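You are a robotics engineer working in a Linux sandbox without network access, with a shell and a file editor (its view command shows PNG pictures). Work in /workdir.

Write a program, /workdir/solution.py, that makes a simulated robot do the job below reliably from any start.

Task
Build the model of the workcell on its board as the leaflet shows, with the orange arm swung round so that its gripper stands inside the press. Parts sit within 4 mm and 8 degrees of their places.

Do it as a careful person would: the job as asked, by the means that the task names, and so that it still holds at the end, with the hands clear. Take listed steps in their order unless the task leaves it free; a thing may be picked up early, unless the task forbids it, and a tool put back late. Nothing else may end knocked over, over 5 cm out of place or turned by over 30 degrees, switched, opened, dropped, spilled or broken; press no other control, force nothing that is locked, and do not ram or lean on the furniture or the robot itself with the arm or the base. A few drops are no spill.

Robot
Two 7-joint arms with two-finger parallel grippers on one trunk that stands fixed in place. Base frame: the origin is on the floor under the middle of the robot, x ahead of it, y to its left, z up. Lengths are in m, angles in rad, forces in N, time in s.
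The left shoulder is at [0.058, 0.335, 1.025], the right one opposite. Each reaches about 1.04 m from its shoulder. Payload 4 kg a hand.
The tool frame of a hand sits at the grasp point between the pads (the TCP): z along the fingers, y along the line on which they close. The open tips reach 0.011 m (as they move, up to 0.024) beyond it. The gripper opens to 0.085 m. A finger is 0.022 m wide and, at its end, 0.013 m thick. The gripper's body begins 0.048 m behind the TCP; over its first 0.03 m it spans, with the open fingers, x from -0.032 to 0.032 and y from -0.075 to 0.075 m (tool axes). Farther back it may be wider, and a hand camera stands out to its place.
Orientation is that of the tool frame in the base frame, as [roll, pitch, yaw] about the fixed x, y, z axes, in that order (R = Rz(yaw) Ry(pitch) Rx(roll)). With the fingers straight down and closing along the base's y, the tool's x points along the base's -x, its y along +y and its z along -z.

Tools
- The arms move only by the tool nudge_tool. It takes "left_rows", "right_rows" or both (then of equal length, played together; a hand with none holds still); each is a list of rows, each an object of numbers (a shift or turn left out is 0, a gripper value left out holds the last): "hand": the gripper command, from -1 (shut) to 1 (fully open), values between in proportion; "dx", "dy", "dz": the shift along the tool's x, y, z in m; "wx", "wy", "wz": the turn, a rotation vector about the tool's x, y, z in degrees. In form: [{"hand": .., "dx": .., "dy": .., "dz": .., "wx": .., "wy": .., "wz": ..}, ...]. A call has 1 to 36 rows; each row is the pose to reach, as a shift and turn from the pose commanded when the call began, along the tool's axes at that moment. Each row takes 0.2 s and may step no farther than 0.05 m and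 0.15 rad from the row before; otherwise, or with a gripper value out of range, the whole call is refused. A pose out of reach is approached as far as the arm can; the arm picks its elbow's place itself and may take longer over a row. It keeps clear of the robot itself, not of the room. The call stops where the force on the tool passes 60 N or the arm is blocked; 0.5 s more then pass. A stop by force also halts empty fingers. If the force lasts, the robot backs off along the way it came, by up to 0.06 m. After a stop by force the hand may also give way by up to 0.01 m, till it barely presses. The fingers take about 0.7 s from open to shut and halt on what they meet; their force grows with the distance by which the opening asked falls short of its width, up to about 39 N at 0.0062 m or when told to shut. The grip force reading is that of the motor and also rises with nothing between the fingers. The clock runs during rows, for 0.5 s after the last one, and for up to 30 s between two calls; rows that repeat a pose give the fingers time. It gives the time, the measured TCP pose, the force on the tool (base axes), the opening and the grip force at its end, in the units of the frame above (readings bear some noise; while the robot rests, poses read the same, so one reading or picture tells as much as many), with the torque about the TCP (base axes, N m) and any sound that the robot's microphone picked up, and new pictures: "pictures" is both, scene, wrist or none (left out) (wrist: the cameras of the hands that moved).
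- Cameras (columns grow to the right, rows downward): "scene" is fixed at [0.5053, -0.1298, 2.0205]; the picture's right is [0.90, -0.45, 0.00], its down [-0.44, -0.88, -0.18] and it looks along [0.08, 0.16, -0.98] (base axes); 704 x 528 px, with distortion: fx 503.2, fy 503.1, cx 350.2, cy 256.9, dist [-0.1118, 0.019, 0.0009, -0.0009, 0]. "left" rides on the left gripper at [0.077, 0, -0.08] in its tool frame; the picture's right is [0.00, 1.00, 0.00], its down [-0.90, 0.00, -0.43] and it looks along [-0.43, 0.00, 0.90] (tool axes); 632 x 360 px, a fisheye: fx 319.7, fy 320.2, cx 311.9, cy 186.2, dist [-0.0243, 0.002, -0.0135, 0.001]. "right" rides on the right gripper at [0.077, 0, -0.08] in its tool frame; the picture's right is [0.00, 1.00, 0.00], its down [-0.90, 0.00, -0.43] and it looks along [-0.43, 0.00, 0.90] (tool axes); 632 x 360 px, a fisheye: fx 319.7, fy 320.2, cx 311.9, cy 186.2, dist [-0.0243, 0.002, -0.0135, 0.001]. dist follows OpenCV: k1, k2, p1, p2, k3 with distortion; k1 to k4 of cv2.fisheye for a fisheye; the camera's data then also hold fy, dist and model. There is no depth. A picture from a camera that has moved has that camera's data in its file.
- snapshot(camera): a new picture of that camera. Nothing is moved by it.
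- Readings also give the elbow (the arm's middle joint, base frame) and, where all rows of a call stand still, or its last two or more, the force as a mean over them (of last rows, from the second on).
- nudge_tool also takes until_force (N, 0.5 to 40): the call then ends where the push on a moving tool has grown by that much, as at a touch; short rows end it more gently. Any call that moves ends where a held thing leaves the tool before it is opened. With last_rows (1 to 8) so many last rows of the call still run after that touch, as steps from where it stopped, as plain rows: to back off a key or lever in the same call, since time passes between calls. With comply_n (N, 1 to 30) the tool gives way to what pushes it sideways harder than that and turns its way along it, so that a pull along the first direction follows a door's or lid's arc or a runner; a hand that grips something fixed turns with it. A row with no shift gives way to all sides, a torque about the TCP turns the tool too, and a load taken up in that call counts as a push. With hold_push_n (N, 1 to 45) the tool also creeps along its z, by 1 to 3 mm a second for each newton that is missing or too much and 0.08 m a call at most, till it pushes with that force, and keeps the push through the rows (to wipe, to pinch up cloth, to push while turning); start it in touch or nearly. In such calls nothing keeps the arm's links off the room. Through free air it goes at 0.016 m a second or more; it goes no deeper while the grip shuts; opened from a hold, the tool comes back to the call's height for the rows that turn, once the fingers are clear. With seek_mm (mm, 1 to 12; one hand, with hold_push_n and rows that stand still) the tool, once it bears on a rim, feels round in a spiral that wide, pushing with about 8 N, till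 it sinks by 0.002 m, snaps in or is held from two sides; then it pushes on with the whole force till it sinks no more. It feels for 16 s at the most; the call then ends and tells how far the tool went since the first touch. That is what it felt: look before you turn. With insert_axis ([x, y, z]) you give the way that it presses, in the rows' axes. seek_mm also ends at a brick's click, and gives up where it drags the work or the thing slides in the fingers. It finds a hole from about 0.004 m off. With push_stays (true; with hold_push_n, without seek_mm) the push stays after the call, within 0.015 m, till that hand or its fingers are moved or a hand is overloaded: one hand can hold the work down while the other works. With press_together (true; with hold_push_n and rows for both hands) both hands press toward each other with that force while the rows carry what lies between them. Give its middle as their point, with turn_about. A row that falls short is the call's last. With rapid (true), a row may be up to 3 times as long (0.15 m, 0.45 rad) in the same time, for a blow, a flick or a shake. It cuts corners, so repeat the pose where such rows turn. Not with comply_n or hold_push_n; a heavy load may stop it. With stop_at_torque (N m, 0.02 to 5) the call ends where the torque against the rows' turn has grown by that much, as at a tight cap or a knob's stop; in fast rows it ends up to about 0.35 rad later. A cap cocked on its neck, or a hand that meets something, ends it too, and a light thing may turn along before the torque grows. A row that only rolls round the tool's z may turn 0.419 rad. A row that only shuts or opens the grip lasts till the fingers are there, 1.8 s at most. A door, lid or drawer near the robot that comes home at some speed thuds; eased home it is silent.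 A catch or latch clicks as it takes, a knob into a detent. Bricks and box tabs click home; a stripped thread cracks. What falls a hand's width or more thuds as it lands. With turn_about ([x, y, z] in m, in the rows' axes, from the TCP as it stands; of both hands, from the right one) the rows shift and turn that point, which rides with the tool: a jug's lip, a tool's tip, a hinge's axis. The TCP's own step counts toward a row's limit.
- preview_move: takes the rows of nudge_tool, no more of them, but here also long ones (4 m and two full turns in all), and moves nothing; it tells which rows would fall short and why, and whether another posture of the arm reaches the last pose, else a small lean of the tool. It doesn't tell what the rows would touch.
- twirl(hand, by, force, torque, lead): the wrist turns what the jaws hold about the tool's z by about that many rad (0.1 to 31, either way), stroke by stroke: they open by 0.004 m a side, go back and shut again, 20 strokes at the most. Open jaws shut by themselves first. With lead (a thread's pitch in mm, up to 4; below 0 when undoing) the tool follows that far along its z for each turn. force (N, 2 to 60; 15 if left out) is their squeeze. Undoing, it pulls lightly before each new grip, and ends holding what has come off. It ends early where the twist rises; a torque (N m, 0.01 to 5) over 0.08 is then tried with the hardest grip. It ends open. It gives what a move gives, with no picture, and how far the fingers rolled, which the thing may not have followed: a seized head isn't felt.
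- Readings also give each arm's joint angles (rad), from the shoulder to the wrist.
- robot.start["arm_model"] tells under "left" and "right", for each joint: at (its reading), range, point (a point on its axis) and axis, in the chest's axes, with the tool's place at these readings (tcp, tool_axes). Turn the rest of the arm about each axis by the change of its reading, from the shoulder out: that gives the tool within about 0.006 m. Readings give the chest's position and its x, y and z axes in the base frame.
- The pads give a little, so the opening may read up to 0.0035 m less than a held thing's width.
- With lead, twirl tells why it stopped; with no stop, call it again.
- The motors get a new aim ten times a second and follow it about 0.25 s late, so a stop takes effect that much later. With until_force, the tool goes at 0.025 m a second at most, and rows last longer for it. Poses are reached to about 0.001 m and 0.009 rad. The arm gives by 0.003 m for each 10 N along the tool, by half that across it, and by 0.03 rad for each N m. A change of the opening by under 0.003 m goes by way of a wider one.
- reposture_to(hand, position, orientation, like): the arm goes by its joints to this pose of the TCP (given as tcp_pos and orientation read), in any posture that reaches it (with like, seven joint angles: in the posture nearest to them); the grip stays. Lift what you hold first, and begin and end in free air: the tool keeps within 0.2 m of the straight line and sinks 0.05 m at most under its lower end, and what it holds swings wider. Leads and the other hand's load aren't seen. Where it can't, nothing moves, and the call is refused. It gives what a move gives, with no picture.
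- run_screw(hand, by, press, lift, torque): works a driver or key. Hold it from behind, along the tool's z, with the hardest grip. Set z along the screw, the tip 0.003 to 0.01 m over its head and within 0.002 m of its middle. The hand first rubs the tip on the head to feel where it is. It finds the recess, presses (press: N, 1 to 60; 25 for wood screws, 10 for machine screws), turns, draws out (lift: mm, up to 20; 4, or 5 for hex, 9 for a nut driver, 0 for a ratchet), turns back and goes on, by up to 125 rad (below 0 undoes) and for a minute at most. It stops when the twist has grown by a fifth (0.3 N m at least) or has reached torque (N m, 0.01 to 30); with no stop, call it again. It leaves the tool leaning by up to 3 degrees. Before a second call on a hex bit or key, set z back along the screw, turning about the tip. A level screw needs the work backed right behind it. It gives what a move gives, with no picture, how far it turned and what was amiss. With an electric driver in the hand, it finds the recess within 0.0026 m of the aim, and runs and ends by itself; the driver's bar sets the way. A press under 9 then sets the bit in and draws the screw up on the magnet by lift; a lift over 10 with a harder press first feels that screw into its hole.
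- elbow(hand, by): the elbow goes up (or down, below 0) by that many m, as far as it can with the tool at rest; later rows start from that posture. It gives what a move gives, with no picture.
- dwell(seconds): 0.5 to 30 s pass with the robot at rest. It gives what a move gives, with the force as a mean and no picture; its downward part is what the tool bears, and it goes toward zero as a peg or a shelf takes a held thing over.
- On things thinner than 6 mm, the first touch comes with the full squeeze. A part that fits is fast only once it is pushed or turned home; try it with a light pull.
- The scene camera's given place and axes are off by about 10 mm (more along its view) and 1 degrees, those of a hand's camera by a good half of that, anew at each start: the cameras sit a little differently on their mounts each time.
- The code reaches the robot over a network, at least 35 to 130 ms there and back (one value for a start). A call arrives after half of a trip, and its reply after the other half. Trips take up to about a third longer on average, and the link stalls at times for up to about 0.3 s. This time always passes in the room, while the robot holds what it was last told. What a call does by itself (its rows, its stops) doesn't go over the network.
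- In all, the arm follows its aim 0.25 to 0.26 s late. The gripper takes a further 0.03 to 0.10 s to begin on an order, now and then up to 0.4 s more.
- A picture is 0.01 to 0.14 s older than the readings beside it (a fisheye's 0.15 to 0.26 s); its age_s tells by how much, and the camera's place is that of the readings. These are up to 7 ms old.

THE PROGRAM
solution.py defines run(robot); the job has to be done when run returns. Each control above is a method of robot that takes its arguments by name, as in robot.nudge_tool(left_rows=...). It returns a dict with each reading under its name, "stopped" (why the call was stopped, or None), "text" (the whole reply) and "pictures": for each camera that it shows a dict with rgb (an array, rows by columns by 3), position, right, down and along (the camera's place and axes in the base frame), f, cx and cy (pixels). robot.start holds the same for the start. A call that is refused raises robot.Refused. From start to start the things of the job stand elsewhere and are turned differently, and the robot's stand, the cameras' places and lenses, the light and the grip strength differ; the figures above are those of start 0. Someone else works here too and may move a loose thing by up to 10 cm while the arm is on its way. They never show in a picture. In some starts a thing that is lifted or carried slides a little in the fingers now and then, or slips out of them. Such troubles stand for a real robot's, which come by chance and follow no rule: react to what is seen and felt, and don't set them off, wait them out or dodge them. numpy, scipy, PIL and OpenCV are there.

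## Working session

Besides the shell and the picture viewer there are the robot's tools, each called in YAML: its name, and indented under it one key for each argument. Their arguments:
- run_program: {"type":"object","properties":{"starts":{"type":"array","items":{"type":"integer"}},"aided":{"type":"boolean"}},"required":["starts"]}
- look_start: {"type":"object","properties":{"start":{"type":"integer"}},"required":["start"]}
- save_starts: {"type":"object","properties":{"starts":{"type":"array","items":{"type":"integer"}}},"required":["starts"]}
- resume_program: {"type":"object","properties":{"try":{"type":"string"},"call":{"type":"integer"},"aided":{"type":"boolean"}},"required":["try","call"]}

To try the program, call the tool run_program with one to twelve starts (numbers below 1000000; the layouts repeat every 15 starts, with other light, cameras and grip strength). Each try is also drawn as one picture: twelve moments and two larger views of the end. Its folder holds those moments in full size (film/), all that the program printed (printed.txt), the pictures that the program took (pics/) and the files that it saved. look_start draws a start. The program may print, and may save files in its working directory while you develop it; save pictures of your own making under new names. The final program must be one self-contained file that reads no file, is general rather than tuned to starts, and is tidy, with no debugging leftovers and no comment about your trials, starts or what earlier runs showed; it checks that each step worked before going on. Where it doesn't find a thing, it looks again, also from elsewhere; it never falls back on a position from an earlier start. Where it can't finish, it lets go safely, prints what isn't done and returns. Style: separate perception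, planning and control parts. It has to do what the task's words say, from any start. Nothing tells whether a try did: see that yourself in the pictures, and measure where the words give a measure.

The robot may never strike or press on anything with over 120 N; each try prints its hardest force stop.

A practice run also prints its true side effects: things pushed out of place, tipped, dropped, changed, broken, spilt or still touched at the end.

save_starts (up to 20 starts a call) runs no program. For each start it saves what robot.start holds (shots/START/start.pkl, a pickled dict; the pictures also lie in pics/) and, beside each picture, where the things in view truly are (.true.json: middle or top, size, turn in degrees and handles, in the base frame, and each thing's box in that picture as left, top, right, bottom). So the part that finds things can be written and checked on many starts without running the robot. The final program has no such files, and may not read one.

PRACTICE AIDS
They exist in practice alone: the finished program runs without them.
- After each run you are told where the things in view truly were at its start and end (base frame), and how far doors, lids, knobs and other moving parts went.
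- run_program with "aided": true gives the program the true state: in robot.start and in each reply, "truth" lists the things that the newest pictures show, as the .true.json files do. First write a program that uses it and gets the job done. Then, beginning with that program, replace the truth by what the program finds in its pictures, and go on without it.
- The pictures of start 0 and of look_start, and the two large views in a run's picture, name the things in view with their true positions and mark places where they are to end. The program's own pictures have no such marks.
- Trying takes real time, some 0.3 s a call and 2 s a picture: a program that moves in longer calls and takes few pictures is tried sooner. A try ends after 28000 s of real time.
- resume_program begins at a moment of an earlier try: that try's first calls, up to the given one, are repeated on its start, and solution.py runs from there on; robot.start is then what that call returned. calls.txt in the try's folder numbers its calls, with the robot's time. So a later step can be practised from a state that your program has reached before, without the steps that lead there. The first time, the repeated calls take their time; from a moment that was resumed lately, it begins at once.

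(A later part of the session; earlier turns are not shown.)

run_program:
  starts: [51,53,54,55]
  aided: true

```text
start 51: the program ran to its end; ended at 568 s after 311 calls; force stops 0; side effects: none; picture: runs/024_start51/film.png
truly, at the start (base frame, m): model press middle [0.742, 0.404, 0.8], turned -59.0 degrees; model press crown middle [0.608, 0.524, 0.75], turned -55.0 degrees; model cabinet middle [0.594, 0.364, 0.76], turned -89.0 degrees; model vat middle [0.725, 0.509, 0.789], turned -67.0 degrees; model conveyor middle [0.73, -0.337, 0.767], turned -69.0 degrees; model fence middle [0.858, 0.396, 0.79], turned -59.0 degrees; model fence middle [0.913, -0.093, 0.79], turned -105.0 degrees; model pedestal middle [0.597, -0.157, 0.761], turned -54.0 degrees; orange model arm middle [0.577, -0.256, 0.777], turned -108.0 degrees; orange model forearm middle [0.682, -0.208, 0.748], turned -64.0 degrees; model gripper middle [0.767, -0.179, 0.746], turned -70.0 degrees; layout board middle [0.685, 0.11, 0.747], turned -90.0 degrees
truly, at the end (base frame, m): model press middle [0.64, 0.238, 0.806], turned -90.0 degrees; model press crown middle [0.608, 0.524, 0.75], turned -55.0 degrees; model cabinet middle [0.594, 0.364, 0.76], turned -89.0 degrees; model vat middle [0.747, 0.238, 0.795], turned -90.0 degrees; model conveyor middle [0.686, -0.048, 0.773], turned -90.0 degrees; model fence middle [0.78, 0.145, 0.796], turned -90.0 degrees; model fence middle [0.78, 0.04, 0.796], turned -90.0 degrees; model pedestal middle [0.597, -0.157, 0.761], turned -54.0 degrees; orange model arm middle [0.577, -0.256, 0.777], turned -108.0 degrees; orange model forearm middle [0.682, -0.208, 0.748], turned -64.0 degrees; model gripper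 middle [0.767, -0.179, 0.746], turned -70.0 degrees
right fence: dropped
left fence: dropped
reposture left
The model is built.
cpu 118 MB 446

start 53: the program ran to its end; ended at 821 s after 485 calls; force stops 0; side effects: none; picture: runs/024_start53/film.png
truly, at the start (base frame, m): model press middle [0.748, 0.385, 0.8], turned -57.0 degrees; model press crown middle [0.587, 0.465, 0.75], turned -92.0 degrees; model cabinet middle [0.576, 0.377, 0.76], turned -81.0 degrees; model vat middle [0.738, 0.532, 0.789], turned -98.0 degrees; model conveyor middle [0.644, -0.343, 0.767], turned -107.0 degrees; model fence middle [0.834, 0.269, 0.79], turned -101.0 degrees; model fence middle [0.83, -0.199, 0.79], turned -66.0 degrees; model pedestal middle [0.603, -0.157, 0.761], turned -99.0 degrees; orange model arm middle [0.619, -0.25, 0.777], turned -96.0 degrees; orange model forearm middle [0.695, -0.174, 0.748], turned -84.0 degrees; model gripper middle [0.749, -0.17, 0.746], turned -88.0 degrees; layout board middle [0.685, 0.11, 0.747], turned -90.0 degrees
truly, at the end (base frame, m): model press middle [0.64, 0.238, 0.806], turned -90.0 degrees; model press crown middle [0.587, 0.465, 0.75], turned -92.0 degrees; model cabinet middle [0.576, 0.377, 0.76], turned -81.0 degrees; model vat middle [0.747, 0.237, 0.795], turned -90.0 degrees; model conveyor middle [0.685, -0.049, 0.773], turned -90.0 degrees; model fence middle [0.78, 0.145, 0.796], turned -90.0 degrees; model fence middle [0.78, 0.04, 0.796], turned -90.0 degrees; model pedestal middle [0.603, -0.157, 0.761], turned -99.0 degrees; orange model arm middle [0.619, -0.25, 0.777], turned -96.0 degrees; orange model forearm middle [0.695, -0.174, 0.748], turned -84.0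 degrees; model gripper middle [0.749, -0.17, 0.746], turned -88.0 degrees
conveyor: it does not show in its place
reposture right
conveyor SLID [-0.82  0.03  0.09  0.02  1.2  -0.17]
right fence: dropped
left fence: dropped
left fence: the grip missed
The model is built.
cpu 180 MB 459

start 54: the program ran to its end; ended at 955 s after 472 calls; force stops 0; side effects: none; picture: runs/024_start54/film.png
truly, at the start (base frame, m): model press middle [0.77, 0.399, 0.8], turned -75.0 degrees; model press crown middle [0.623, 0.486, 0.75], turned -86.0 degrees; model cabinet middle [0.624, 0.416, 0.76], turned -80.0 degrees; model vat middle [0.715, 0.527, 0.789], turned -93.0 degrees; model conveyor middle [0.644, -0.332, 0.767], turned -116.0 degrees; model fence middle [0.883, 0.276, 0.79], turned -93.0 degrees; model fence middle [0.969, -0.145, 0.79], turned -117.0 degrees; model pedestal middle [0.602, -0.154, 0.761], turned -85.0 degrees; orange model arm middle [0.565, -0.233, 0.777], turned -75.0 degrees; orange model forearm middle [0.677, -0.175, 0.748], turned -88.0 degrees; model gripper middle [0.754, -0.209, 0.746], turned -91.0 degrees; layout board middle [0.685, 0.11, 0.747], turned -90.0 degrees
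truly, at the end (base frame, m): model press middle [0.64, 0.238, 0.806], turned -90.0 degrees; model press crown middle [0.623, 0.486, 0.75], turned -86.0 degrees; model cabinet middle [0.624, 0.416, 0.76], turned -80.0 degrees; model vat middle [0.748, 0.238, 0.795], turned -90.0 degrees; model conveyor middle [0.685, -0.048, 0.773], turned -90.0 degrees; model fence middle [0.78, 0.144, 0.796], turned -90.0 degrees; model fence middle [0.78, 0.04, 0.796], turned -90.0 degrees; model pedestal middle [0.602, -0.154, 0.761], turned -85.0 degrees; orange model arm middle [0.565, -0.233, 0.777], turned -75.0 degrees; orange model forearm middle [0.671, -0.174, 0.748], turned -96.0 degrees; model gripper middle [0.676, -0.274, 0.746], turned -112.0 degrees
conveyor SLID [ 0.62  0.05 -0.03  0.06 -1.03 -0.03]
vat: not where it was: vat
right fence: dropped
left fence: dropped
left fence: the grip missed
left fence SLID [-0.81 -0.18 -1.2   0.64  3.85 -1.5 ]
left fence: not where it was: gripper
The model is built.
cpu 327 MB 480

start 55: the program ran to its end; ended at 678 s after 341 calls; force stops 0; side effects: none; picture: runs/024_start55/film.png
truly, at the start (base frame, m): model press middle [0.692, 0.372, 0.8], turned -85.0 degrees; model press crown middle [0.603, 0.513, 0.75], turned -86.0 degrees; model cabinet middle [0.729, 0.441, 0.76], turned -73.0 degrees; model vat middle [0.718, 0.529, 0.789], turned -116.0 degrees; model conveyor middle [0.684, -0.354, 0.767], turned -92.0 degrees; model fence middle [0.864, 0.32, 0.79], turned -88.0 degrees; model fence middle [0.844, -0.212, 0.79], turned -54.0 degrees; model pedestal middle [0.558, -0.13, 0.761], turned -80.0 degrees; orange model arm middle [0.607, -0.279, 0.777], turned -58.0 degrees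; orange model forearm middle [0.675, -0.172, 0.748], turned -61.0 degrees; model gripper middle [0.764, -0.236, 0.746], turned -73.0 degrees; layout board middle [0.685, 0.11, 0.747], turned -90.0 degrees
truly, at the end (base frame, m): model press middle [0.64, 0.238, 0.806], turned -90.0 degrees; model press crown middle [0.603, 0.513, 0.75], turned -86.0 degrees; model cabinet middle [0.729, 0.441, 0.76], turned -73.0 degrees; model vat middle [0.748, 0.238, 0.795], turned -90.0 degrees; model conveyor middle [0.685, -0.048, 0.773], turned -90.0 degrees; model fence middle [0.78, 0.145, 0.796], turned -90.0 degrees; model fence middle [0.78, 0.039, 0.796], turned -90.0 degrees; model pedestal middle [0.558, -0.13, 0.761], turned -80.0 degrees; orange model arm middle [0.607, -0.279, 0.777], turned -58.0 degrees; orange model forearm middle [0.675, -0.172, 0.748], turned -61.0 degrees; model gripper middle [0.764, -0.236, 0.746], turned -73.0 degrees
conveyor: stopped in row 3 (right hand): the held thing left the tool; the commanded pose is now the measured one
right fence: dropped
right fence SLID [ 0.27  1.1  -1.09  2.12  1.42  1.67]
left fence: dropped
The model is built.
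cpu 222 MB 483
```

```bash
cd /workdir; cat > dev/tr.sh <<'E'
#!/bin/sh
grep 'MESSED\|\*\*\|PLAN\|plan none\|find ' /workdir/runs/$1*/trace.txt | sed -e 's/PLAN //; s/ final / /g; s/ r[0-9]*>[0-9]*//g; s/\(\.[0-9]\)[0-9]\{5,\}/\1/; s/; the commanded.*//; s/ cpu [0-9]*//; s/np.float64//g; s/array//g; s/  */ /g; s/^\[ *\([0-9]*\) *[0-9.]*\]/\1/' | cut -c1-165
E
chmod +x dev/tr.sh; for s in 51 53 54 55; do dev/tr.sh 024_start$s | sed -n '/MESSED right/,$p' | grep -v 'True [24] \|dropped'; echo; done; grep -B8 -A3 'does not show in its' runs/024_start53/trace.txt | cut -c1-170
```

```text
127 MESSED right fence 0.91 [795.1 1.9 910.9]
158 find right fence True 5 [797.72 21.6 753.34] [ 0. -0. 1.] -94.5 ERR [-0.28 -0.4 -0.86] tilt 0.0/0
172 right fence right c4.2 w4 s[15. 0. 88.] tw0 lean60>60 h85>90 True
201 left fence left c2.5 w4 s[ 0. 0. 88.] tw10 lean35>35 h-48>-90 True
213 MESSED left fence 0.82 [791.4 199.8 964.4]
245 find left fence True 5 [793.82 191.57 753.34] [-0. 0. 1.] -80.6 ERR [ 0.82 -0.43 -0.86] tilt 0.0/0
251 ** reposture left
261 left fence left c3.7 w4 s[15. 0. 88.] tw0 lean45>45 h-81>-90 True
311 ** The model is built.

196 MESSED right fence 0.75 [792.8 -11.5 916.6]
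228 find right fence True 5 [796.63 -34.71 755.04] [-0. 0. 1.] -80.7 ERR [-0.37 0.29 0.84] tilt 0.0/0
241 right fence left c2.8 w4 s[-15. 0. 88.] tw0 lean40>40 h-81>-90 True
285 left fence left c3.9 w4 s[-15. 0. 88.] tw40 lean35>35 h-61>-90 True
298 MESSED left fence 0.63 [795.4 212.2 967.4]
334 find left fence True 5 [805.91 199.36 748.89] [ 0.99 -0.1 -0.05] -95.8 ERR [0.38 0.27 1.21] tilt 93.1/93
348 plan none
348 drag left fence ((3.2), 'left', ([875.85, 191.22, 772.96]), 22, ([-90., 180., 0.]), 27)
372 find left fence True 5 [710.38 378.86 748.89] [ 0.99 -0.13 -0.05] -97.6 ERR [0.66 0.21 1.21] tilt 93.1/93
372 left fence left c21.8 w16 s[-20. -7. 8.] tw0 lean-3>42 h82>10 False => right c0 w4 s[ 0. 0. 88.] tw0.0 lean48>-0 h10>120 False
380 ** left fence: the grip missed
397 find left fence True 5 [698.17 379.68 748.89] [ 1. -0.08 -0.05] -94.6 ERR [0.74 0.67 1.21] tilt 93.1/93
397 left fence left c22.3 w16 s[ 0. -7. 8.] tw0 lean10>45 h85>-8 False => right c0 w4 s[ 0. 0. 88.] tw0.0 lean-45>-0 h-15>120 False
435 left fence left c3.5 w4 s[15. 0. 88.] tw0 lean45>45 h-60>-90 True
485 ** The model is built.

157 MESSED right fence 0.42 [898.6 -82.1 943.1]
176 find right fence True 5 [894.92 -46.38 747.4 ] [-0.96 0.28 0.1 ] -106.0 ERR [ 0.36 -0.57 0.59] tilt 84.0/84
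189 plan none
189 drag right fence ((3.3), 'right', ([828.64, -29.81, 783.01]), 22, ([-120., -300., 0.]), 34)
212 find right fence True 5 [ 785. -314.1 747.39] [-0.93 0.36 -0.05] -111.3 ERR [-0.33 -1.02 -0.29] tilt 93.1/93
212 right fence right c15.5 w16 s[20. 7. 8.] tw0 lean3>32 h69>43 False => left c0 w4 s[ 0. 0. 88.] tw0.0 lean-63>45 h164>-90 True
261 left fence left c3.8 w4 s[15. 0. 88.] tw40 lean35>35 h-52>-90 True
272 MESSED left fence 0.59 [816.5 189.4 965.2]
306 find left fence True 5 [832.88 155.67 761.39] [-0.96 -0.26 -0.05] -75.0 ERR [ 0.83 -0.13 2.71] tilt 93.1/90
320 plan none
320 drag left fence ((5.8), 'left', ([786.09, 149.32, 787.47]), 22, ([-30., 240., 0.]), 35)
344 find left fence True 5 [805.41 424.64 747.39] [-0.49 -0.87 -0.05] -29.3 ERR [ 0.03 0.3 -0.29] tilt 93.1/93
344 left fence left c21.9 w16 s[-20. 7. 8.] tw0 lean6>39 h-29>-8 False => right c0 w4 s[ 0. 0. 88.] tw0.0 lean-51>0 h-13>-30 False
352 ** left fence: the grip missed
369 find left fence True 5 [815.16 438.92 747.39] [-0.48 -0.87 -0.05] -28.8 ERR [ 0.13 0.38 -0.29] tilt 93.1/93
369 left fence left c22.5 w16 s[-20. 7. 8.] tw0 lean15>40 h-29>-9 False => right c0 w4 s[ 0. 0. 88.] tw0.0 lean-50>0 h-21>-30 False
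382 ** left fence SLID [-0.81 -0.18 -1.2 0.64 3.85 -1.5 ]
405 left fence left c3.6 w4 s[ 0. 0. 88.] tw0 lean45>45 h-30>-90 True
409 ** left fence: not where it was: gripper
427 find gripper True 5 [ 663.66 -306.52 739.54] [-0. -0. 1.] -111.8 ERR [ 0.35 -0.85 -0.21] tilt 0.0/0
427 left fence left c5.6 w4 s[ 0. 0. 88.] tw0 lean35>35 h-30>-90 True
472 ** The model is built.

137 MESSED right fence 0.69 [801.8 -30.9 913.1]
169 find right fence True 5 [817.74 -77.51 747.68] [ 0.92 0.39 -0.05] -67.0 ERR [ 0.54 -1.14 -1.99] tilt 93.1/90
182 plan none
182 drag right fence ((3.5), 'right', ([846.03, -65.91, 775.28]), 22, ([ -90., -300., 0.]), 34)
205 find right fence True 5 [ 726.74 -379.38 747.68] [ 0.91 0.41 -0.05] -65.7 ERR [ 0.08 -0.96 0.01] tilt 93.1/93
205 right fence right c15.0 w16 s[-20. -7. 8.] tw0 lean3>-39 h-66>-48 False => left c0 w4 s[ 0. 0. 88.] tw0.0 lean55>45 h-16>-90 True
216 ** right fence SLID [ 0.27 1.1 -1.09 2.12 1.42 1.67]
251 left fence left c3.3 w4 s[ 0. 0. 88.] tw40 lean35>35 h-49>-90 True
262 MESSED left fence 0.45 [830.8 243. 966. ]
281 find left fence True 5 [817.91 255.73 739.83] [-0. 0. 1.] -77.7 ERR [ 0.91 -0.27 -0.37] tilt 0.0/0
295 left fence left c4.4 w4 s[-15. 0. 88.] tw0 lean45>45 h-78>-90 True
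341 ** The model is built.

[ 50 104.8] load conveyor 0.72 gap 41.8 [-0.84  0.23  0.96  0.04  0.14 -0.07] in tool [-1.17  0.1  52.7 ]
[ 55 112.7]  measure [ 1.69  1.04 20.9  -0.12 -0.23  0.32] ERR [-1.61  0.45  1.59] tilt 0.3/0
[ 58 115.2]  measure [-0.88 -0.27 11.36 -0.07 -0.23 -0.2 ] ERR [-2.19  0.12  1.05] tilt 0.2/0
[ 58 115.2]  seated tool [684.78 -47.63 799.54]
[ 59 117.0]   call {'until_force': 4} [685.3 -49.3 806.8] F [-0.1, -0.8, -1.3] M [0.04, 0.0, 0.01] gap 0.0418 stopped in row 5 (right hand): touch
[ 60 118.7]   call {'hold_push_n': 5} [685.5 -47.8 803.4] F [-5.1, -1.6, 4.6] M [-0.06, -0.12, -0.02] gap 0.0418 
[ 64 122.3]   fit check _check conveyor 0.67/607 [-0.2   0.21  0.51 -0.02  0.1   0.35]
[ 64 122.3] check conveyor False 1 [ 0.95 -0.32  3.87 -0.13 -2.32 -0.21] ERR [-1.33  0.1   1.53] tilt 2.3/2
[ 64 122.3] ** conveyor: it does not show in its place
[ 79 149.2]   fit check _check conveyor 0.74/1333 [ 0.42 -0.62  2.28 -0.02 -0.09 -0.5 ]
[ 79 149.2] check conveyor False 4 [ 1.5  -0.97  4.65 -0.95 -2.08 -0.14] ERR [-0.66 -0.17  2.31] tilt 2.3/2
[ 89 173.9] find conveyor True 7 cpu 69 [685.41 -48.14 755.04] [-0. -0.  1.] -90.33861168641286 ERR [-0.59 -0.14  5.69] tilt 0.0/2
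```

```bash
cd /workdir; for r in 024_start53 024_start54 024_start55 022_start49 022_start47; do grep -A6 'PLAN.*fence.* w16' runs/$r/trace.txt | grep 'PLAN\|refit\|call\|missed\|load' | cut -c1-150 | sed -e 's/ r[0-9]*>[0-9]* final.*//'; done; dev/tr.sh 024_start53 | sed -n '1,9p'
```

```text
[372 617.1] PLAN left fence left c21.8 w16 s[-20.  -7.   8.] tw0 lean-3>42 h82>10
[376 634.9]   fit refit _take fence 0.61/481 [-1.53  0.45 -0.29 -0.    0.05  0.04]
[377 638.3]   call {'until_force': 7} [720.3 398.5 777.8] F [0.3, -0.6, -0.4] M [0.0, -0.01, -0.03] gap 0.0378 
[380 641.7] ** left fence: the grip missed
[397 665.8] PLAN left fence left c22.3 w16 s[ 0. -7.  8.] tw0 lean10>45 h85>-8
[401 690.2]   fit refit _take fence 0.60/386 [-2.06 -0.98  0.47 -0.04 -0.07  0.03]
[402 692.7]   call {'until_force': 7} [706.1 376.  776.7] F [-0.2, -0.5, 0.0] M [0.01, 0.02, -0.03] gap 0.0378 
[405 694.9] load left fence 0.67 gap 18.3 [-0.24 -0.01 -0.43 -0.01  0.15 -0.03] in tool [-3.33 -8.23 28.6 ]
[419 716.0]   call {'until_force': 7} [679.5 -30.3 875.3] F [-0.3, 0.8, -0.6] M [-0.02, 0.01, -0.02] gap 0.0254 
[212 399.1] PLAN right fence right c15.5 w16 s[20.  7.  8.] tw0 lean3>32 h69>43
[215 432.4]   fit refit _take fence 0.56/446 [ 0.61 -0.79  0.12 -0.17 -0.03 -0.07]
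[216 435.8]   call {'until_force': 7} [ 770.6 -328.6  774.1] F [0.4, -0.5, -0.1] M [0.01, 0.02, 0.01] gap 0.0379 
[219 438.0] load right fence 0.62 gap 17.8 [ 1.42  1.15 -0.73 -0.27 -0.15  0.33] in tool [20.78  8.95 26.47]
[232 457.9]   call {'until_force': 7} [667.4 -43.1 884.1] F [-1.1, 0.0, 0.0] M [0.0, -0.02, 0.0] gap 0.0265 
[344 710.6] PLAN left fence left c21.9 w16 s[-20.   7.   8.] tw0 lean6>39 h-29>-8
[348 724.2]   fit refit _take fence 0.63/470 [ 0.77 -0.1  -0.62 -0.04 -0.16 -0.22]
[349 726.7]   call {'until_force': 7} [782.7 429.2 776.8] F [-0.3, 0.6, 0.1] M [-0.02, -0.03, -0.02] gap 0.0378 
[350 728.1]   call {} [783.  428.2 778.2] F [-1.0, -0.2, 0.7] M [0.01, 0.04, 0.0] gap 0.0002 stopped in row 1 (left hand): the held thing left the too
[352 730.6] ** left fence: the grip missed
[369 752.1] PLAN left fence left c22.5 w16 s[-20.   7.   8.] tw0 lean15>40 h-29>-9
[373 788.1]   fit refit _take fence 0.64/486 [ 1.64 -0.03 -0.15 -0.03 -0.04 -0.03]
[374 790.7]   call {'until_force': 7} [787.6 443.3 776.1] F [0.1, -0.4, 0.2] M [0.02, 0.04, 0.01] gap 0.038 
[377 792.9] load left fence 0.66 gap 18.4 [-0.6   0.95 -0.35 -0.06 -0.04 -0.84] in tool [17.92 -8.59 35.84]
[205 404.3] PLAN right fence right c15.0 w16 s[-20.  -7.   8.] tw0 lean3>-39 h-66>-48
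[208 439.9]   fit refit _take fence 0.57/397 [ 0.74  0.84  0.51  0.02 -0.15  0.16]
[209 442.7]   call {'until_force': 7} [ 726.  -356.4  773.7] F [0.1, -0.3, -0.9] M [0.03, 0.04, 0.0] gap 0.0384 
[212 445.0] load right fence 0.59 gap 18.1 [-1.36  0.23  0.01  0.04  0.02  0.27] in tool [20.05  9.18 25.96]
[232 404.7] PLAN right fence right c16.9 w16 s[-20.   7.   8.] tw0 lean14>40 h3>47
[236 412.6]   fit refit _take fence 0.69/415 [-0.43  2.34 -0.45 -0.29  0.07  0.12]
[237 415.1]   call {'until_force': 7} [ 819.4 -207.8  781.2] F [0.0, 0.6, 0.5] M [-0.01, 0.05, 0.02] gap 0.0382 
[240 417.4] load right fence 0.77 gap 17.7 [-0.55  0.29  0.95  0.13  0.01  0.22] in tool [-21.71   7.83  24.86]
[254 437.6]   call {'until_force': 7} [649.1  37.7 882.5] F [0.0, 0.2, -0.9] M [0.0, 0.04, 0.02] gap 0.0259 
[302 510.1] PLAN left fence left c23.4 w16 s[20.  7.  8.] tw0 lean-13>28 h-139>-23
[305 521.2]   fit refit _take fence 0.67/512 [-0.37 -0.63  0.57  0.02  0.09 -0.22]
[306 524.0]   call {'until_force': 7} [798.2 429.2 783.4] F [-0.5, 0.0, -0.2] M [-0.01, 0.01, -0.01] gap 0.038 
[309 526.2] load left fence 0.69 gap 18.1 [-1.53 -1.38 -0.18  0.12  0.   -1.49] in tool [-15.23  -8.05  35.23]
[215 407.2] PLAN right fence right c17.9 w16 s[20.  7.  8.] tw0 lean2>32 h46>49
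[219 415.3]   fit refit _take fence 0.60/483 [ 0.7   0.63 -0.25  0.01 -0.02  0.13]
[220 418.1]   call {'until_force': 7} [ 770.9 -192.5  783.4] F [-0.8, 1.3, 0.6] M [0.03, 0.05, -0.03] gap 0.0381 
[223 420.4] load right fence 0.42 gap 18.0 [ 0.33  0.23 -0.2   0.03 -0.03  0.57] in tool [18.11  8.1  32.34]
[237 441.1]   call {'until_force': 7} [664.1  54.9 891.9] F [1.2, 0.2, -0.7] M [-0.01, -0.01, 0.01] gap 0.0268 
[291 516.0] PLAN left fence left c22.2 w16 s[20.  7.  8.] tw10 lean6>65 h41>-162
[294 529.9]   fit refit _take fence 0.74/414 [ 0.74 -0.38 -0.38 -0.   -0.02 -0.02]
[295 532.5]   call {'until_force': 7} [785.6 412.4 774.4] F [0.0, 0.3, 0.0] M [-0.01, 0.03, 0.01] gap 0.0479 
[298 534.9] load left fence 0.70 gap 18.0 [-0.13 -1.37 -0.59 -0.01  0.03 -0.45] in tool [19.1   8.82 29.71]
[313 561.1]   call {'until_force': 7} [ 681.9 -120.3  944.3] F [0.0, 0.7, -0.5] M [-0.05, 0.01, 0.0] gap 0.0256 
42 conveyor right c0.2 w42 s[ 0. 0. 44.] tw0 lean-0>-0 h-17>-0 True
64 ** conveyor: it does not show in its place
89 find conveyor True 7 [685.41 -48.14 755.04] [-0. -0. 1.] -90.3 ERR [-0.59 -0.14 5.69] tilt 0.0/2
89 conveyor left c0.1 w42 s[ 0. 0. 44.] tw0 lean10>10 h-0>-0 True
91 ** reposture right
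121 ** conveyor SLID [-0.82 0.03 0.09 0.02 1.2 -0.17]
137 press left c0.4 w43 s[ 0. 0. 63.5] tw0 lean-0>-0 h33>-0 True
162 vat left c0.1 w50 s[ 0. 0. 72.] tw0 lean5>5 h-5>-0 True
184 right fence left c3.4 w4 s[-15. 0. 88.] tw10 lean50>50 h-57>-90 True
```

```bash
cd /workdir; ls; wc -l src/*; cat dev/build.sh; cat src/00_head.py src/10_shapes.py
```

```text
dev
old
pics
runs
shots
solution.py
src
src_bak011
src_bak013
src_bak020
src_bak021
src_bak022
start0
v
   107 src/00_head.py
   280 src/10_shapes.py
   201 src/20_see.py
   155 src/25_search.py
   293 src/28_scene.py
   546 src/30_plan.py
   559 src/40_control.py
  2141 total
#!/bin/sh
cd /workdir && cat src/*.py "$@" > solution.py && python -c "import ast;ast.parse(open('solution.py').read())" && wc -l solution.py
"""Builds the workcell model on its layout board, step by step as the leaflet shows.

The file has four parts: the shapes of the things, perception, planning and control.
Poses are 4 x 4 matrices in the base frame, in metres; shapes are written down in millimetres.
"""
import collections
import contextlib
import copy
import functools
import heapq
import itertools
from dataclasses import dataclass

import cv2
import numpy as np
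from scipy.ndimage import maximum_filter
from scipy.optimize import least_squares
from scipy.spatial import ConvexHull, KDTree
from scipy.spatial.transform import Rotation

MM = 0.001
UP = np.array([0.0, 0.0, 1.0])
BENCH = np.array([[0.45, -0.55, 0.68], [1.08, 0.72, 0.82]])  # the space before the robot that is searched


def frame(position=(0, 0, 0), yaw=0.0, rotation=None):
    """A pose from a position, a turn about z in degrees and a rotation that precedes that turn."""
    pose = np.eye(4)
    c, s = np.cos(np.radians(yaw)), np.sin(np.radians(yaw))
    pose[:2, :2] = [[c, -s], [s, c]]
    if rotation is not None:
        pose[:3, :3] = pose[:3, :3] @ rotation
    pose[:3, 3] = position
    return pose


def spin(vector):
    return Rotation.from_rotvec(vector).as_matrix()


def turn_of(rotation):
    return Rotation.from_matrix(rotation[:3, :3]).as_rotvec()


def inverse(pose):
    return frame(-pose[:3, 3] @ pose[:3, :3], rotation=pose[:3, :3].T)


def apply(pose, points):
    return np.asarray(points, float) @ pose[:3, :3].T + pose[:3, 3]


def shifted(pose, shift):
    return frame(pose[:3, 3] + shift, rotation=pose[:3, :3])


def moved(pose, step, pivot):
    """The pose after a shift step[:3] and a turn step[3:] about the pivot."""
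    rotation = spin(step[3:])
    return frame(pivot + step[:3] + rotation @ (pose[:3, 3] - pivot), rotation=rotation @ pose[:3, :3])


def turned(pose, degrees, pivot):
    """The pose after a turn about the upright through the pivot."""
    return moved(pose, np.r_[0, 0, 0, np.radians(degrees) * UP], pivot)


def step_between(start, end):
    """Shift of the origin and rotation vector that lead from one pose to the other."""
    return np.r_[end[:3, 3] - start[:3, 3], turn_of(end[:3, :3] @ start[:3, :3].T)]


def yaw_of(pose):
    return np.degrees(np.arctan2(pose[1, 0] - pose[0, 1], pose[0, 0] + pose[1, 1]))


def tilt_of(pose):
    return np.degrees(np.arccos(np.clip(pose[2, 2], -1, 1)))


def wrap(degrees):
    return (degrees + 180) % 360 - 180


def unit(vectors):
    return vectors / np.maximum(np.linalg.norm(vectors, axis=-1, keepdims=True), 1e-12)


def attitude(heading, swing=(0, 0, 0)):
    """The tool's rotation: fingers down, swung by a rotation vector, and the camera's side turned to a heading."""
    return frame(yaw=heading)[:3, :3] @ spin(swing) @ np.diag([1.0, -1, -1])


def leaning(heading, lean):
    """The attitude with the fingers leaned toward the camera's side."""
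    return attitude(heading, (0, -np.radians(lean), 0))


def heading_and_swing(pose):
    """Undoes attitude."""
    axis = np.cross(-UP, pose[:3, 2])
    swing = unit(axis) * np.arctan2(np.linalg.norm(axis), -pose[2, 2])
    side = spin(-swing) @ pose[:3, 0]
    heading = np.degrees(np.arctan2(side[1], side[0]))
    return heading, swing @ frame(yaw=heading)[:3, :3]


# ======================================================================================
# Shapes
# ======================================================================================

NOTHING, BOARD, POCKET, BLACK, SLATE, GREY, STEEL, WHITE, CREAM, ORANGE, BLUE, YELLOW, BARS, HOSE, PRINT = range(15)

# The ranges of log brightness, log red to green and log blue to green, each beside that of the bench's wood.
COLOURS = {
    BOARD: ((-0.2, 0.3), (-0.19, -0.11), (0.15, 0.27)), POCKET: ((-1.2, -0.3), (-0.21, -0.08), (0.15, 0.35)),
    BLACK: ((-2.0, -0.7), (-0.2, -0.02), (0.08, 0.35)), SLATE: ((-1.5, -0.2), (-0.2, -0.04), (0.12, 0.35)),
    GREY: ((-0.7, 0.4), (-0.2, -0.07), (0.14, 0.32)), STEEL: ((-0.6, 0.6), (-0.22, -0.06), (0.13, 0.33)),
    WHITE: ((0.2, 0.7), (-0.2, -0.1), (0.2, 0.32)), CREAM: ((-0.5, 0.5), (-0.15, -0.06), (-0.03, 0.13)),
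    ORANGE: ((-1.3, 0.1), (0.22, 0.9), (-0.8, 0.0)), BLUE: ((-1.0, 0.1), (-0.7, -0.3), (0.55, 1.0)),
    YELLOW: ((-0.7, 0.4), (-0.08, 0.14), (-1.5, -0.35)), BARS: ((-1.8, -0.4), (-0.18, 0.06), (-0.1, 0.3)),
    HOSE: ((-2.0, -0.3), (-0.2, -0.05), (0.12, 0.35)), PRINT: ((-0.6, 0.7), (-0.2, -0.08), (0.14, 0.3))}

# Where two materials meet: 1 if the second is sure to be the brighter in blue, -1 if the first is.
RISES = np.zeros((PRINT + 1, PRINT + 1))
RISES[[YELLOW, POCKET, BOARD, HOSE], [BOARD, BOARD, WHITE, STEEL]] = 1
RISES -= RISES.T


class Solid:
    """A convex body of one material, given by its corners in mm."""

    def __init__(self, corners, material, smooth=False, crisp=True):
        self.corners = np.asarray(corners, float) * MM
        self.material, self.smooth, self.crisp = material, smooth, crisp
        hull = ConvexHull(self.corners)
        planes, face = np.unique(hull.equations.round(6) + 0.0, axis=0, return_inverse=True)
        self.normals, self.offsets = planes[:, :3], -planes[:, 3]
        self.triangles = self.corners[hull.simplices]
        self.triangle_normals = hull.equations[:, :3]
        face = face.ravel()
        self.edges = [self.corners[np.delete(hull.simplices[i], k)]
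                      for i, others in enumerate(hull.neighbors) for k, j in enumerate(others)
                      if i < j and self.normals[face[i]] @ self.normals[face[j]] < 0.9999]

    def depth(self, points):
        """Roughly how far the points lie outside; below zero inside."""
        return (points @ self.normals.T - self.offsets).max(1)

    def crossing(self, origin, rays):
        """Where the rays go in and out, and by which faces."""
        along = rays @ self.normals.T
        reach = (self.offsets - self.normals @ origin) / np.where(np.abs(along) < 1e-12, 1e-12, along)
        enter, leave = np.where(along <= -1e-12, reach, -np.inf), np.where(along > -1e-12, reach, np.inf)
        first, last, rows = enter.argmax(1), leave.argmin(1), np.arange(len(rays))
        return enter[rows, first], leave[rows, last], first, last


def box(xs, ys, zs, material, **how):
    """A box; a single number stands for a span that is centred on zero."""
    spans = [(-span / 2, span / 2) if np.isscalar(span) else span for span in (xs, ys, zs)]
    return Solid(list(itertools.product(*spans)), material, **how)


def block(x, y, size_x, size_y, zs, material, **how):
    return box((x - size_x / 2, x + size_x / 2), (y - size_y / 2, y + size_y / 2), zs, material, **how)


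def disc(a, b, radius):
    count = 24 if radius > 6 else 12
    angles = (np.arange(count) + 0.5) * 2 * np.pi / count
    radius = radius * 2 / (1 + np.cos(np.pi / count))
    return np.c_[a + radius * np.cos(angles), b + radius * np.sin(angles)]


def post(x, y, radius, zs, material, **how):
    return Solid([(a, b, z) for a, b in disc(x, y, radius) for z in zs], material, smooth=True, **how)


def slab(profile, width, material, **how):
    """An outline in the x-z plane, drawn out along y."""
    return Solid([(x, y, z) for x, z in profile for y in (-width / 2, width / 2)], material, **how)


def strip(start, end, width, zs, material):
    """A level bar between two points whose ends are cut along y."""
    return Solid([(x, y + side, z) for x, y in (start, end) for side in (-width / 2, width / 2) for z in zs], material)


def both(*values):
    """The values with every choice of signs."""
    return list(itertools.product(*[(-value, value) for value in values]))


class Shape:
    """A union of solids, less some hollows."""

    def __init__(self, solids, hollows=(), spacing=1.5):
        self.solids, self.hollows = solids, hollows
        self.corners = np.vstack([solid.corners for solid in solids])
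        self.low, self.high = self.corners.min(0), self.corners.max(0)
        self.middle = (self.low + self.high) / 2
        self.radius = np.linalg.norm(self.corners - self.middle, axis=1).max()
        if spacing:
            self._sample_edges(spacing * MM)
            self._sample_faces(max(3 * MM, 1.5 * spacing * MM))
            self.points = np.vstack([self.face_points, self.edge_points])

    def depth(self, points):
        depth = np.min([solid.depth(points) for solid in self.solids], axis=0)
        return np.max([depth] + [-hollow.depth(points) for hollow in self.hollows], axis=0)

    def _sample_edges(self, spacing):
        points, tangents = [], []
        for solid in [*self.solids, *self.hollows]:
            for start, end in solid.edges if solid.crisp else ():
                count = max(1, int(np.linalg.norm(end - start) / spacing))
                points.append(start + (end - start) * ((np.arange(count) + 0.5) / count)[:, None])
                tangents.append(np.tile(unit(end - start), (count, 1)))
        points, tangents = np.vstack(points), np.vstack(tangents)
        keep = np.abs(self.depth(points)) < 0.1 * MM
        keep &= np.min([solid.depth(points) for solid in self.solids], axis=0) > -0.1 * MM
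        self.edge_points, self.edge_tangents = points[keep], tangents[keep]

    def _sample_faces(self, spacing):
        random = np.random.default_rng(0)
        found = []
        for solid, sign in [(solid, 1) for solid in self.solids] + [(hollow, -1) for hollow in self.hollows]:
            sides = solid.triangles[:, 1:] - solid.triangles[:, :1]
            areas = np.linalg.norm(np.cross(sides[:, 0], sides[:, 1]), axis=1) / 2
            which = random.choice(len(areas), int(4 * areas.sum() / spacing ** 2) + 4, p=areas / areas.sum())
            points = np.einsum("ij,ijk->ik", random.dirichlet(np.ones(3), len(which)), solid.triangles[which])
            found.append(np.c_[points, sign * solid.triangle_normals[which], np.full(len(which), solid.material)])
        found = np.vstack(found)
        outside = self.depth(found[:, :3] + found[:, 3:6] * 0.2 * MM) > 0
        found = found[outside & (self.depth(found[:, :3] - found[:, 3:6] * 0.2 * MM) < 0)]
        found = found[np.unique(np.floor(found[:, :3] / spacing + 0.37), axis=0, return_index=True)[1]]
        self.face_points, self.face_normals, self.face_materials = found[:, :3], found[:, 3:6], found[:, 6].astype(int)

    def laid(self, down):
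        """The pose with a given direction down, the lowest corner on the level z = 0 and the centre over the origin."""
        rotation = Rotation.align_vectors([-UP], [down])[0].as_matrix()
        return frame(np.r_[-rotation[:2] @ self.face_points.mean(0), (self.corners @ down).max()], rotation=rotation)

    def rests(self):
        """The poses in which the shape can lie on a level surface at the origin, upright first."""
        rests = [np.eye(4)]
        for down in np.unique(ConvexHull(self.corners).equations.round(5), axis=0)[:, :3]:
            pose = self.laid(down)
            corners = apply(pose, self.corners)
            foot = ConvexHull(corners[corners[:, 2] < 0.3 * MM, :2])
            steady = -foot.equations[:, 2].max() > 0.2 * apply(pose, self.face_points.mean(0))[2]
            if steady and all(rest[2, :3] @ down > -0.98 for rest in rests):
                rests.append(pose)
        return rests

    def cast(self, pose, origin, rays):
        """For unit rays from one origin: distance, normal, material and smoothness of the first hit."""
        origin, rays = apply(inverse(pose), origin), rays @ pose[:3, :3]
        distance, normal = np.full(len(rays), np.inf), np.zeros((len(rays), 3))
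        material, smooth = np.zeros(len(rays), int), np.zeros(len(rays), bool)
        offset = self.middle - origin
        near = np.flatnonzero(offset @ offset - (rays @ offset) ** 2 < self.radius ** 2)
        hollows = [hollow.crossing(origin, rays[near]) for hollow in self.hollows]
        for solid in self.solids if len(near) else ():
            enter, leave, face, _ = solid.crossing(origin, rays[near])
            facing, stuff = solid.normals[face], np.full(len(near), solid.material)
            for hollow, (start, end, _, wall) in zip(self.hollows, hollows):
                through = (start <= enter + 1e-6) & (enter < end)
                enter = np.where(through, end, enter)
                facing[through], stuff[through] = -hollow.normals[wall[through]], hollow.material
            hit = (enter > 0) & (enter < leave - 1e-6) & (enter < distance[near])
            rows = near[hit]
            distance[rows], normal[rows], material[rows], smooth[rows] = enter[hit], facing[hit], stuff[hit], solid.smooth
        return distance, normal @ pose[:3, :3].T, material, smooth


# The board's frame lies in its top face. Each part's frame lies in its underside, on the axis
# of the foot or socket by which it is fitted, and is parallel to the board's in the finished model.
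BOARD_THICKNESS, POCKET_DEPTH, POCKET_PLAY, PAINT = 14, 8, 1.7, (-0.5, 0.02)
POCKETS = {"conveyor": (158, 0, 42, 180), "vat": (-128, 62, 50, 60), "press": (-128, -45, 54, 76),
           "left fence": (-35, 95, 90, 14), "right fence": (70, 95, 90, 14), "pedestal": (35, -45, 44, 44)}

SHAPES = {
    "board": Shape(
        [box(400, 230, (-BOARD_THICKNESS, 0), BOARD), box((-55, 95), (-109.7, -94.8), PAINT, WHITE),
         block(121, -8, 2, 162, PAINT, YELLOW)] + [block(18.5, y, 207, 2, PAINT, YELLOW) for y in (-89, 73)],
        [block(x, y, a + POCKET_PLAY, b + POCKET_PLAY, (-POCKET_DEPTH, 0), POCKET)
         for x, y, a, b in POCKETS.values()], spacing=3),
    "conveyor": Shape(
        [box(42, 180, (0, 3), BLACK), box(41.6, 180, (41, 49), STEEL), box(37.4, 181, (46, 49.6), BLUE)]
        + [block(x, y, 5.8, 6, (3, 41), STEEL) for x in (-17.9, 17.9) for y in (-79, 0, 79)]
        + [block(x, y, 13, 14, (49.6, 53.3), WHITE) for x, y in both(9, 38.4) + both(9, 58.4)], spacing=2),
    "vat": Shape([slab([(x, z) for x in (-24.9, 24.9) for z in (0, 88)] + [(-10, 98), (10, 98)], 59.6, GREY)],
                 spacing=2),
    "press": Shape(
        [box(53.8, 75.9, (0, 22.5), BLACK), box(49.6, 71.7, (22.5, 55), CREAM), box(43.2, 47, (55, 70.5), STEEL)]
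        + [post(x, y, 4, (55, 112), STEEL) for x, y in both(20, 31)]
        + [post(x, y, 2.5, (112, 121), STEEL) for x, y in both(20, 31)], spacing=2),
    "fence": Shape(
        [box(89.6, 14, (0, 16), BLACK), box(80, 4, (94.5, 98), BLACK), box(80, 4, (56, 60.5), BLACK),
         box(80, 4, (16, 28.5), BLACK), box(80, 1.5, (28.5, 94.5), BARS, crisp=False)]
        + [block(x, 0, 5, 5, (16, 99.6), YELLOW) for x in (-42.5, 42.5)]),
    "pedestal": Shape([box(43.8, 43.8, (0, 21), SLATE), post(0, 0, 4.9, (21, 42.5), STEEL)]),
    "arm": Shape(
        [post(0, 0, 18.9, (0, 21.8), ORANGE), slab(disc(3.2, 31.5, 9.7), 25.8, ORANGE, smooth=True),
         slab(disc(3.2, 31.5, 5.6), 29.2, SLATE, smooth=True),
         slab([(-8, 21.8), (12.3, 21.8), (12.3, 33.9), (-6.4, 57.6), (-23.5, 57.6), (-23.5, 52)], 17.5, ORANGE),
         block(-15, 0, 7.3, 7.3, (57.6, 74.7), STEEL)], spacing=1.2),
    "forearm": Shape(
        [box(21.4, 19.3, (0, 16.5), ORANGE), box((10.7, 23.5), 13.1, (1.6, 14.4), SLATE),
         slab([(-10.7, 0), (-10.7, 14.8), (-68, 12.2), (-68, 0)], 14.3, ORANGE),
         slab(disc(-72.5, 8, 7.5), 17.6, ORANGE, smooth=True), box((-102, -72.5), 13.4, (0, 4.2), ORANGE),
         block(-93, 0, 7.1, 7.1, (4.2, 16.8), STEEL)],
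        [box(8.8, 8.8, (0, 16.5), ORANGE)], spacing=1.2),
    "gripper": Shape(
        [box(17.5, 17.5, (0, 12.5), STEEL), box((-33, -8.75), 11.5, (0, 8.4), STEEL),
         box((-77, -33), 35.3, (0, 9), STEEL)]
        + [post(x, y, 2.9, (9, 9.4), BLUE) for x, side in ((-68.7, 6), (-45.5, 13)) for y in (-side, side)]
        + [strip((-36, 5.1 * side), (x, y * side), 1.9, (9, 10.6), HOSE)
           for x, y in ((-66, 6), (-14, 2.2)) for side in (-1, 1)],
        [box(9.8, 9.8, (0, 12.5), STEEL)], spacing=1.2),
    "crown": Shape([box(53.8, 79.9, (0, 19.6), CREAM)], [box(25.6, 53.4, (12.6, 19.6), CREAM)]),
    "cabinet": Shape([box(23.6, 51.5, (0, 39.5), GREY)]),
    "leaflet": Shape([Solid([(x, y + back, z) for x in (-210, 210) for y, z in ((-96, 0), (57, 265))
                             for back in (0, 4)], PRINT)], spacing=4),
}


@dataclass
class Joint:
    """How a part is fitted: on which other part, where (mm), and how deep it goes in or on (mm)."""
    base: str
    place: tuple
    depth: float


# The parts in the order of the leaflet's steps.
JOINTS = {
    **{name: Joint("board", (*POCKETS[name][:2], -POCKET_DEPTH), POCKET_DEPTH)
       for name in ("conveyor", "press", "vat", "right fence", "left fence", "pedestal")},
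    "arm": Joint("pedestal", (0, 0, 21), 21.5),
    "forearm": Joint("arm", (-15, 0, 57.6), 17.1),
    "gripper": Joint("forearm", (-93, 0, 4.2), 12.6),
    "crown": Joint("press", (0, 0, 112), 9),
    "cabinet": Joint("crown", (0, 0, 12.6), 7)}

# The parts of the orange arm, and how each comes to hang in the play of its socket.
SAGS = {name: frame(np.array(shift) * MM, rotation=spin([0, -np.radians(droop), 0]))
        for name, shift, droop in (("arm", (0, 0, 0), 0), ("forearm", (-1.3, 0, 1.2), 3), ("gripper", (0, 0, -0.8), 2))}

# The turn about z, in degrees, after which a kind of thing is the same again.
PERIODS = {"conveyor": 180, "vat": 180, "press": 180, "fence": 180, "pedestal": 90, "arm": 360, "forearm": 360,
           "gripper": 360, "crown": 180, "cabinet": 180, "leaflet": 360}


def kind_of(name):
    return name.split()[-1]


def shape_of(name):
    return SHAPES[kind_of(name)]


def fingertip(gap):
    """How far the fingertips reach beyond the TCP at an opening."""
    return 0.011 + 0.0545 * (np.sqrt(1 - ((gap / 2 - 0.0044) / 0.0572) ** 2) - 0.746)


def hand_boxes(gap):
    """The hand in its tool frame as rows of lowest and highest corners; fingers first."""
    half, tip = gap / 2 / MM, fingertip(gap) / MM
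    paired = [(-11.5, half, tip - 40, 11.5, half + 13.5, tip),
              (-16, half + 1, tip - 60, 16, half + 35, tip - 38),
              (-20, max(half - 4, 0), -70, 20, half + 22, tip - 52),
              (-9, 60, -92, 9, 78, -33)]
    single = [(-32, -38, -100, 32, 38, -48), (-20, -75, -95, 20, 75, -70), (-42, -42, -350, 42, 42, -95),
              (35, -22, -122, 100, 22, -80), (35, -48, -172, 92, 48, -138), (-60, -22, -124, -30, 22, -80)]
    rows = [row for x0, y0, z0, x1, y1, z1 in paired
            for row in ((x0, y0, z0, x1, y1, z1), (x0, -y1, z0, x1, -y0, z1))]
    return np.array(rows + single).reshape(-1, 2, 3) * MM


@functools.cache
def hand_shape(gap):
    return Shape([box(*corners.T / MM, BLACK) for corners in hand_boxes(gap)], spacing=0)
```

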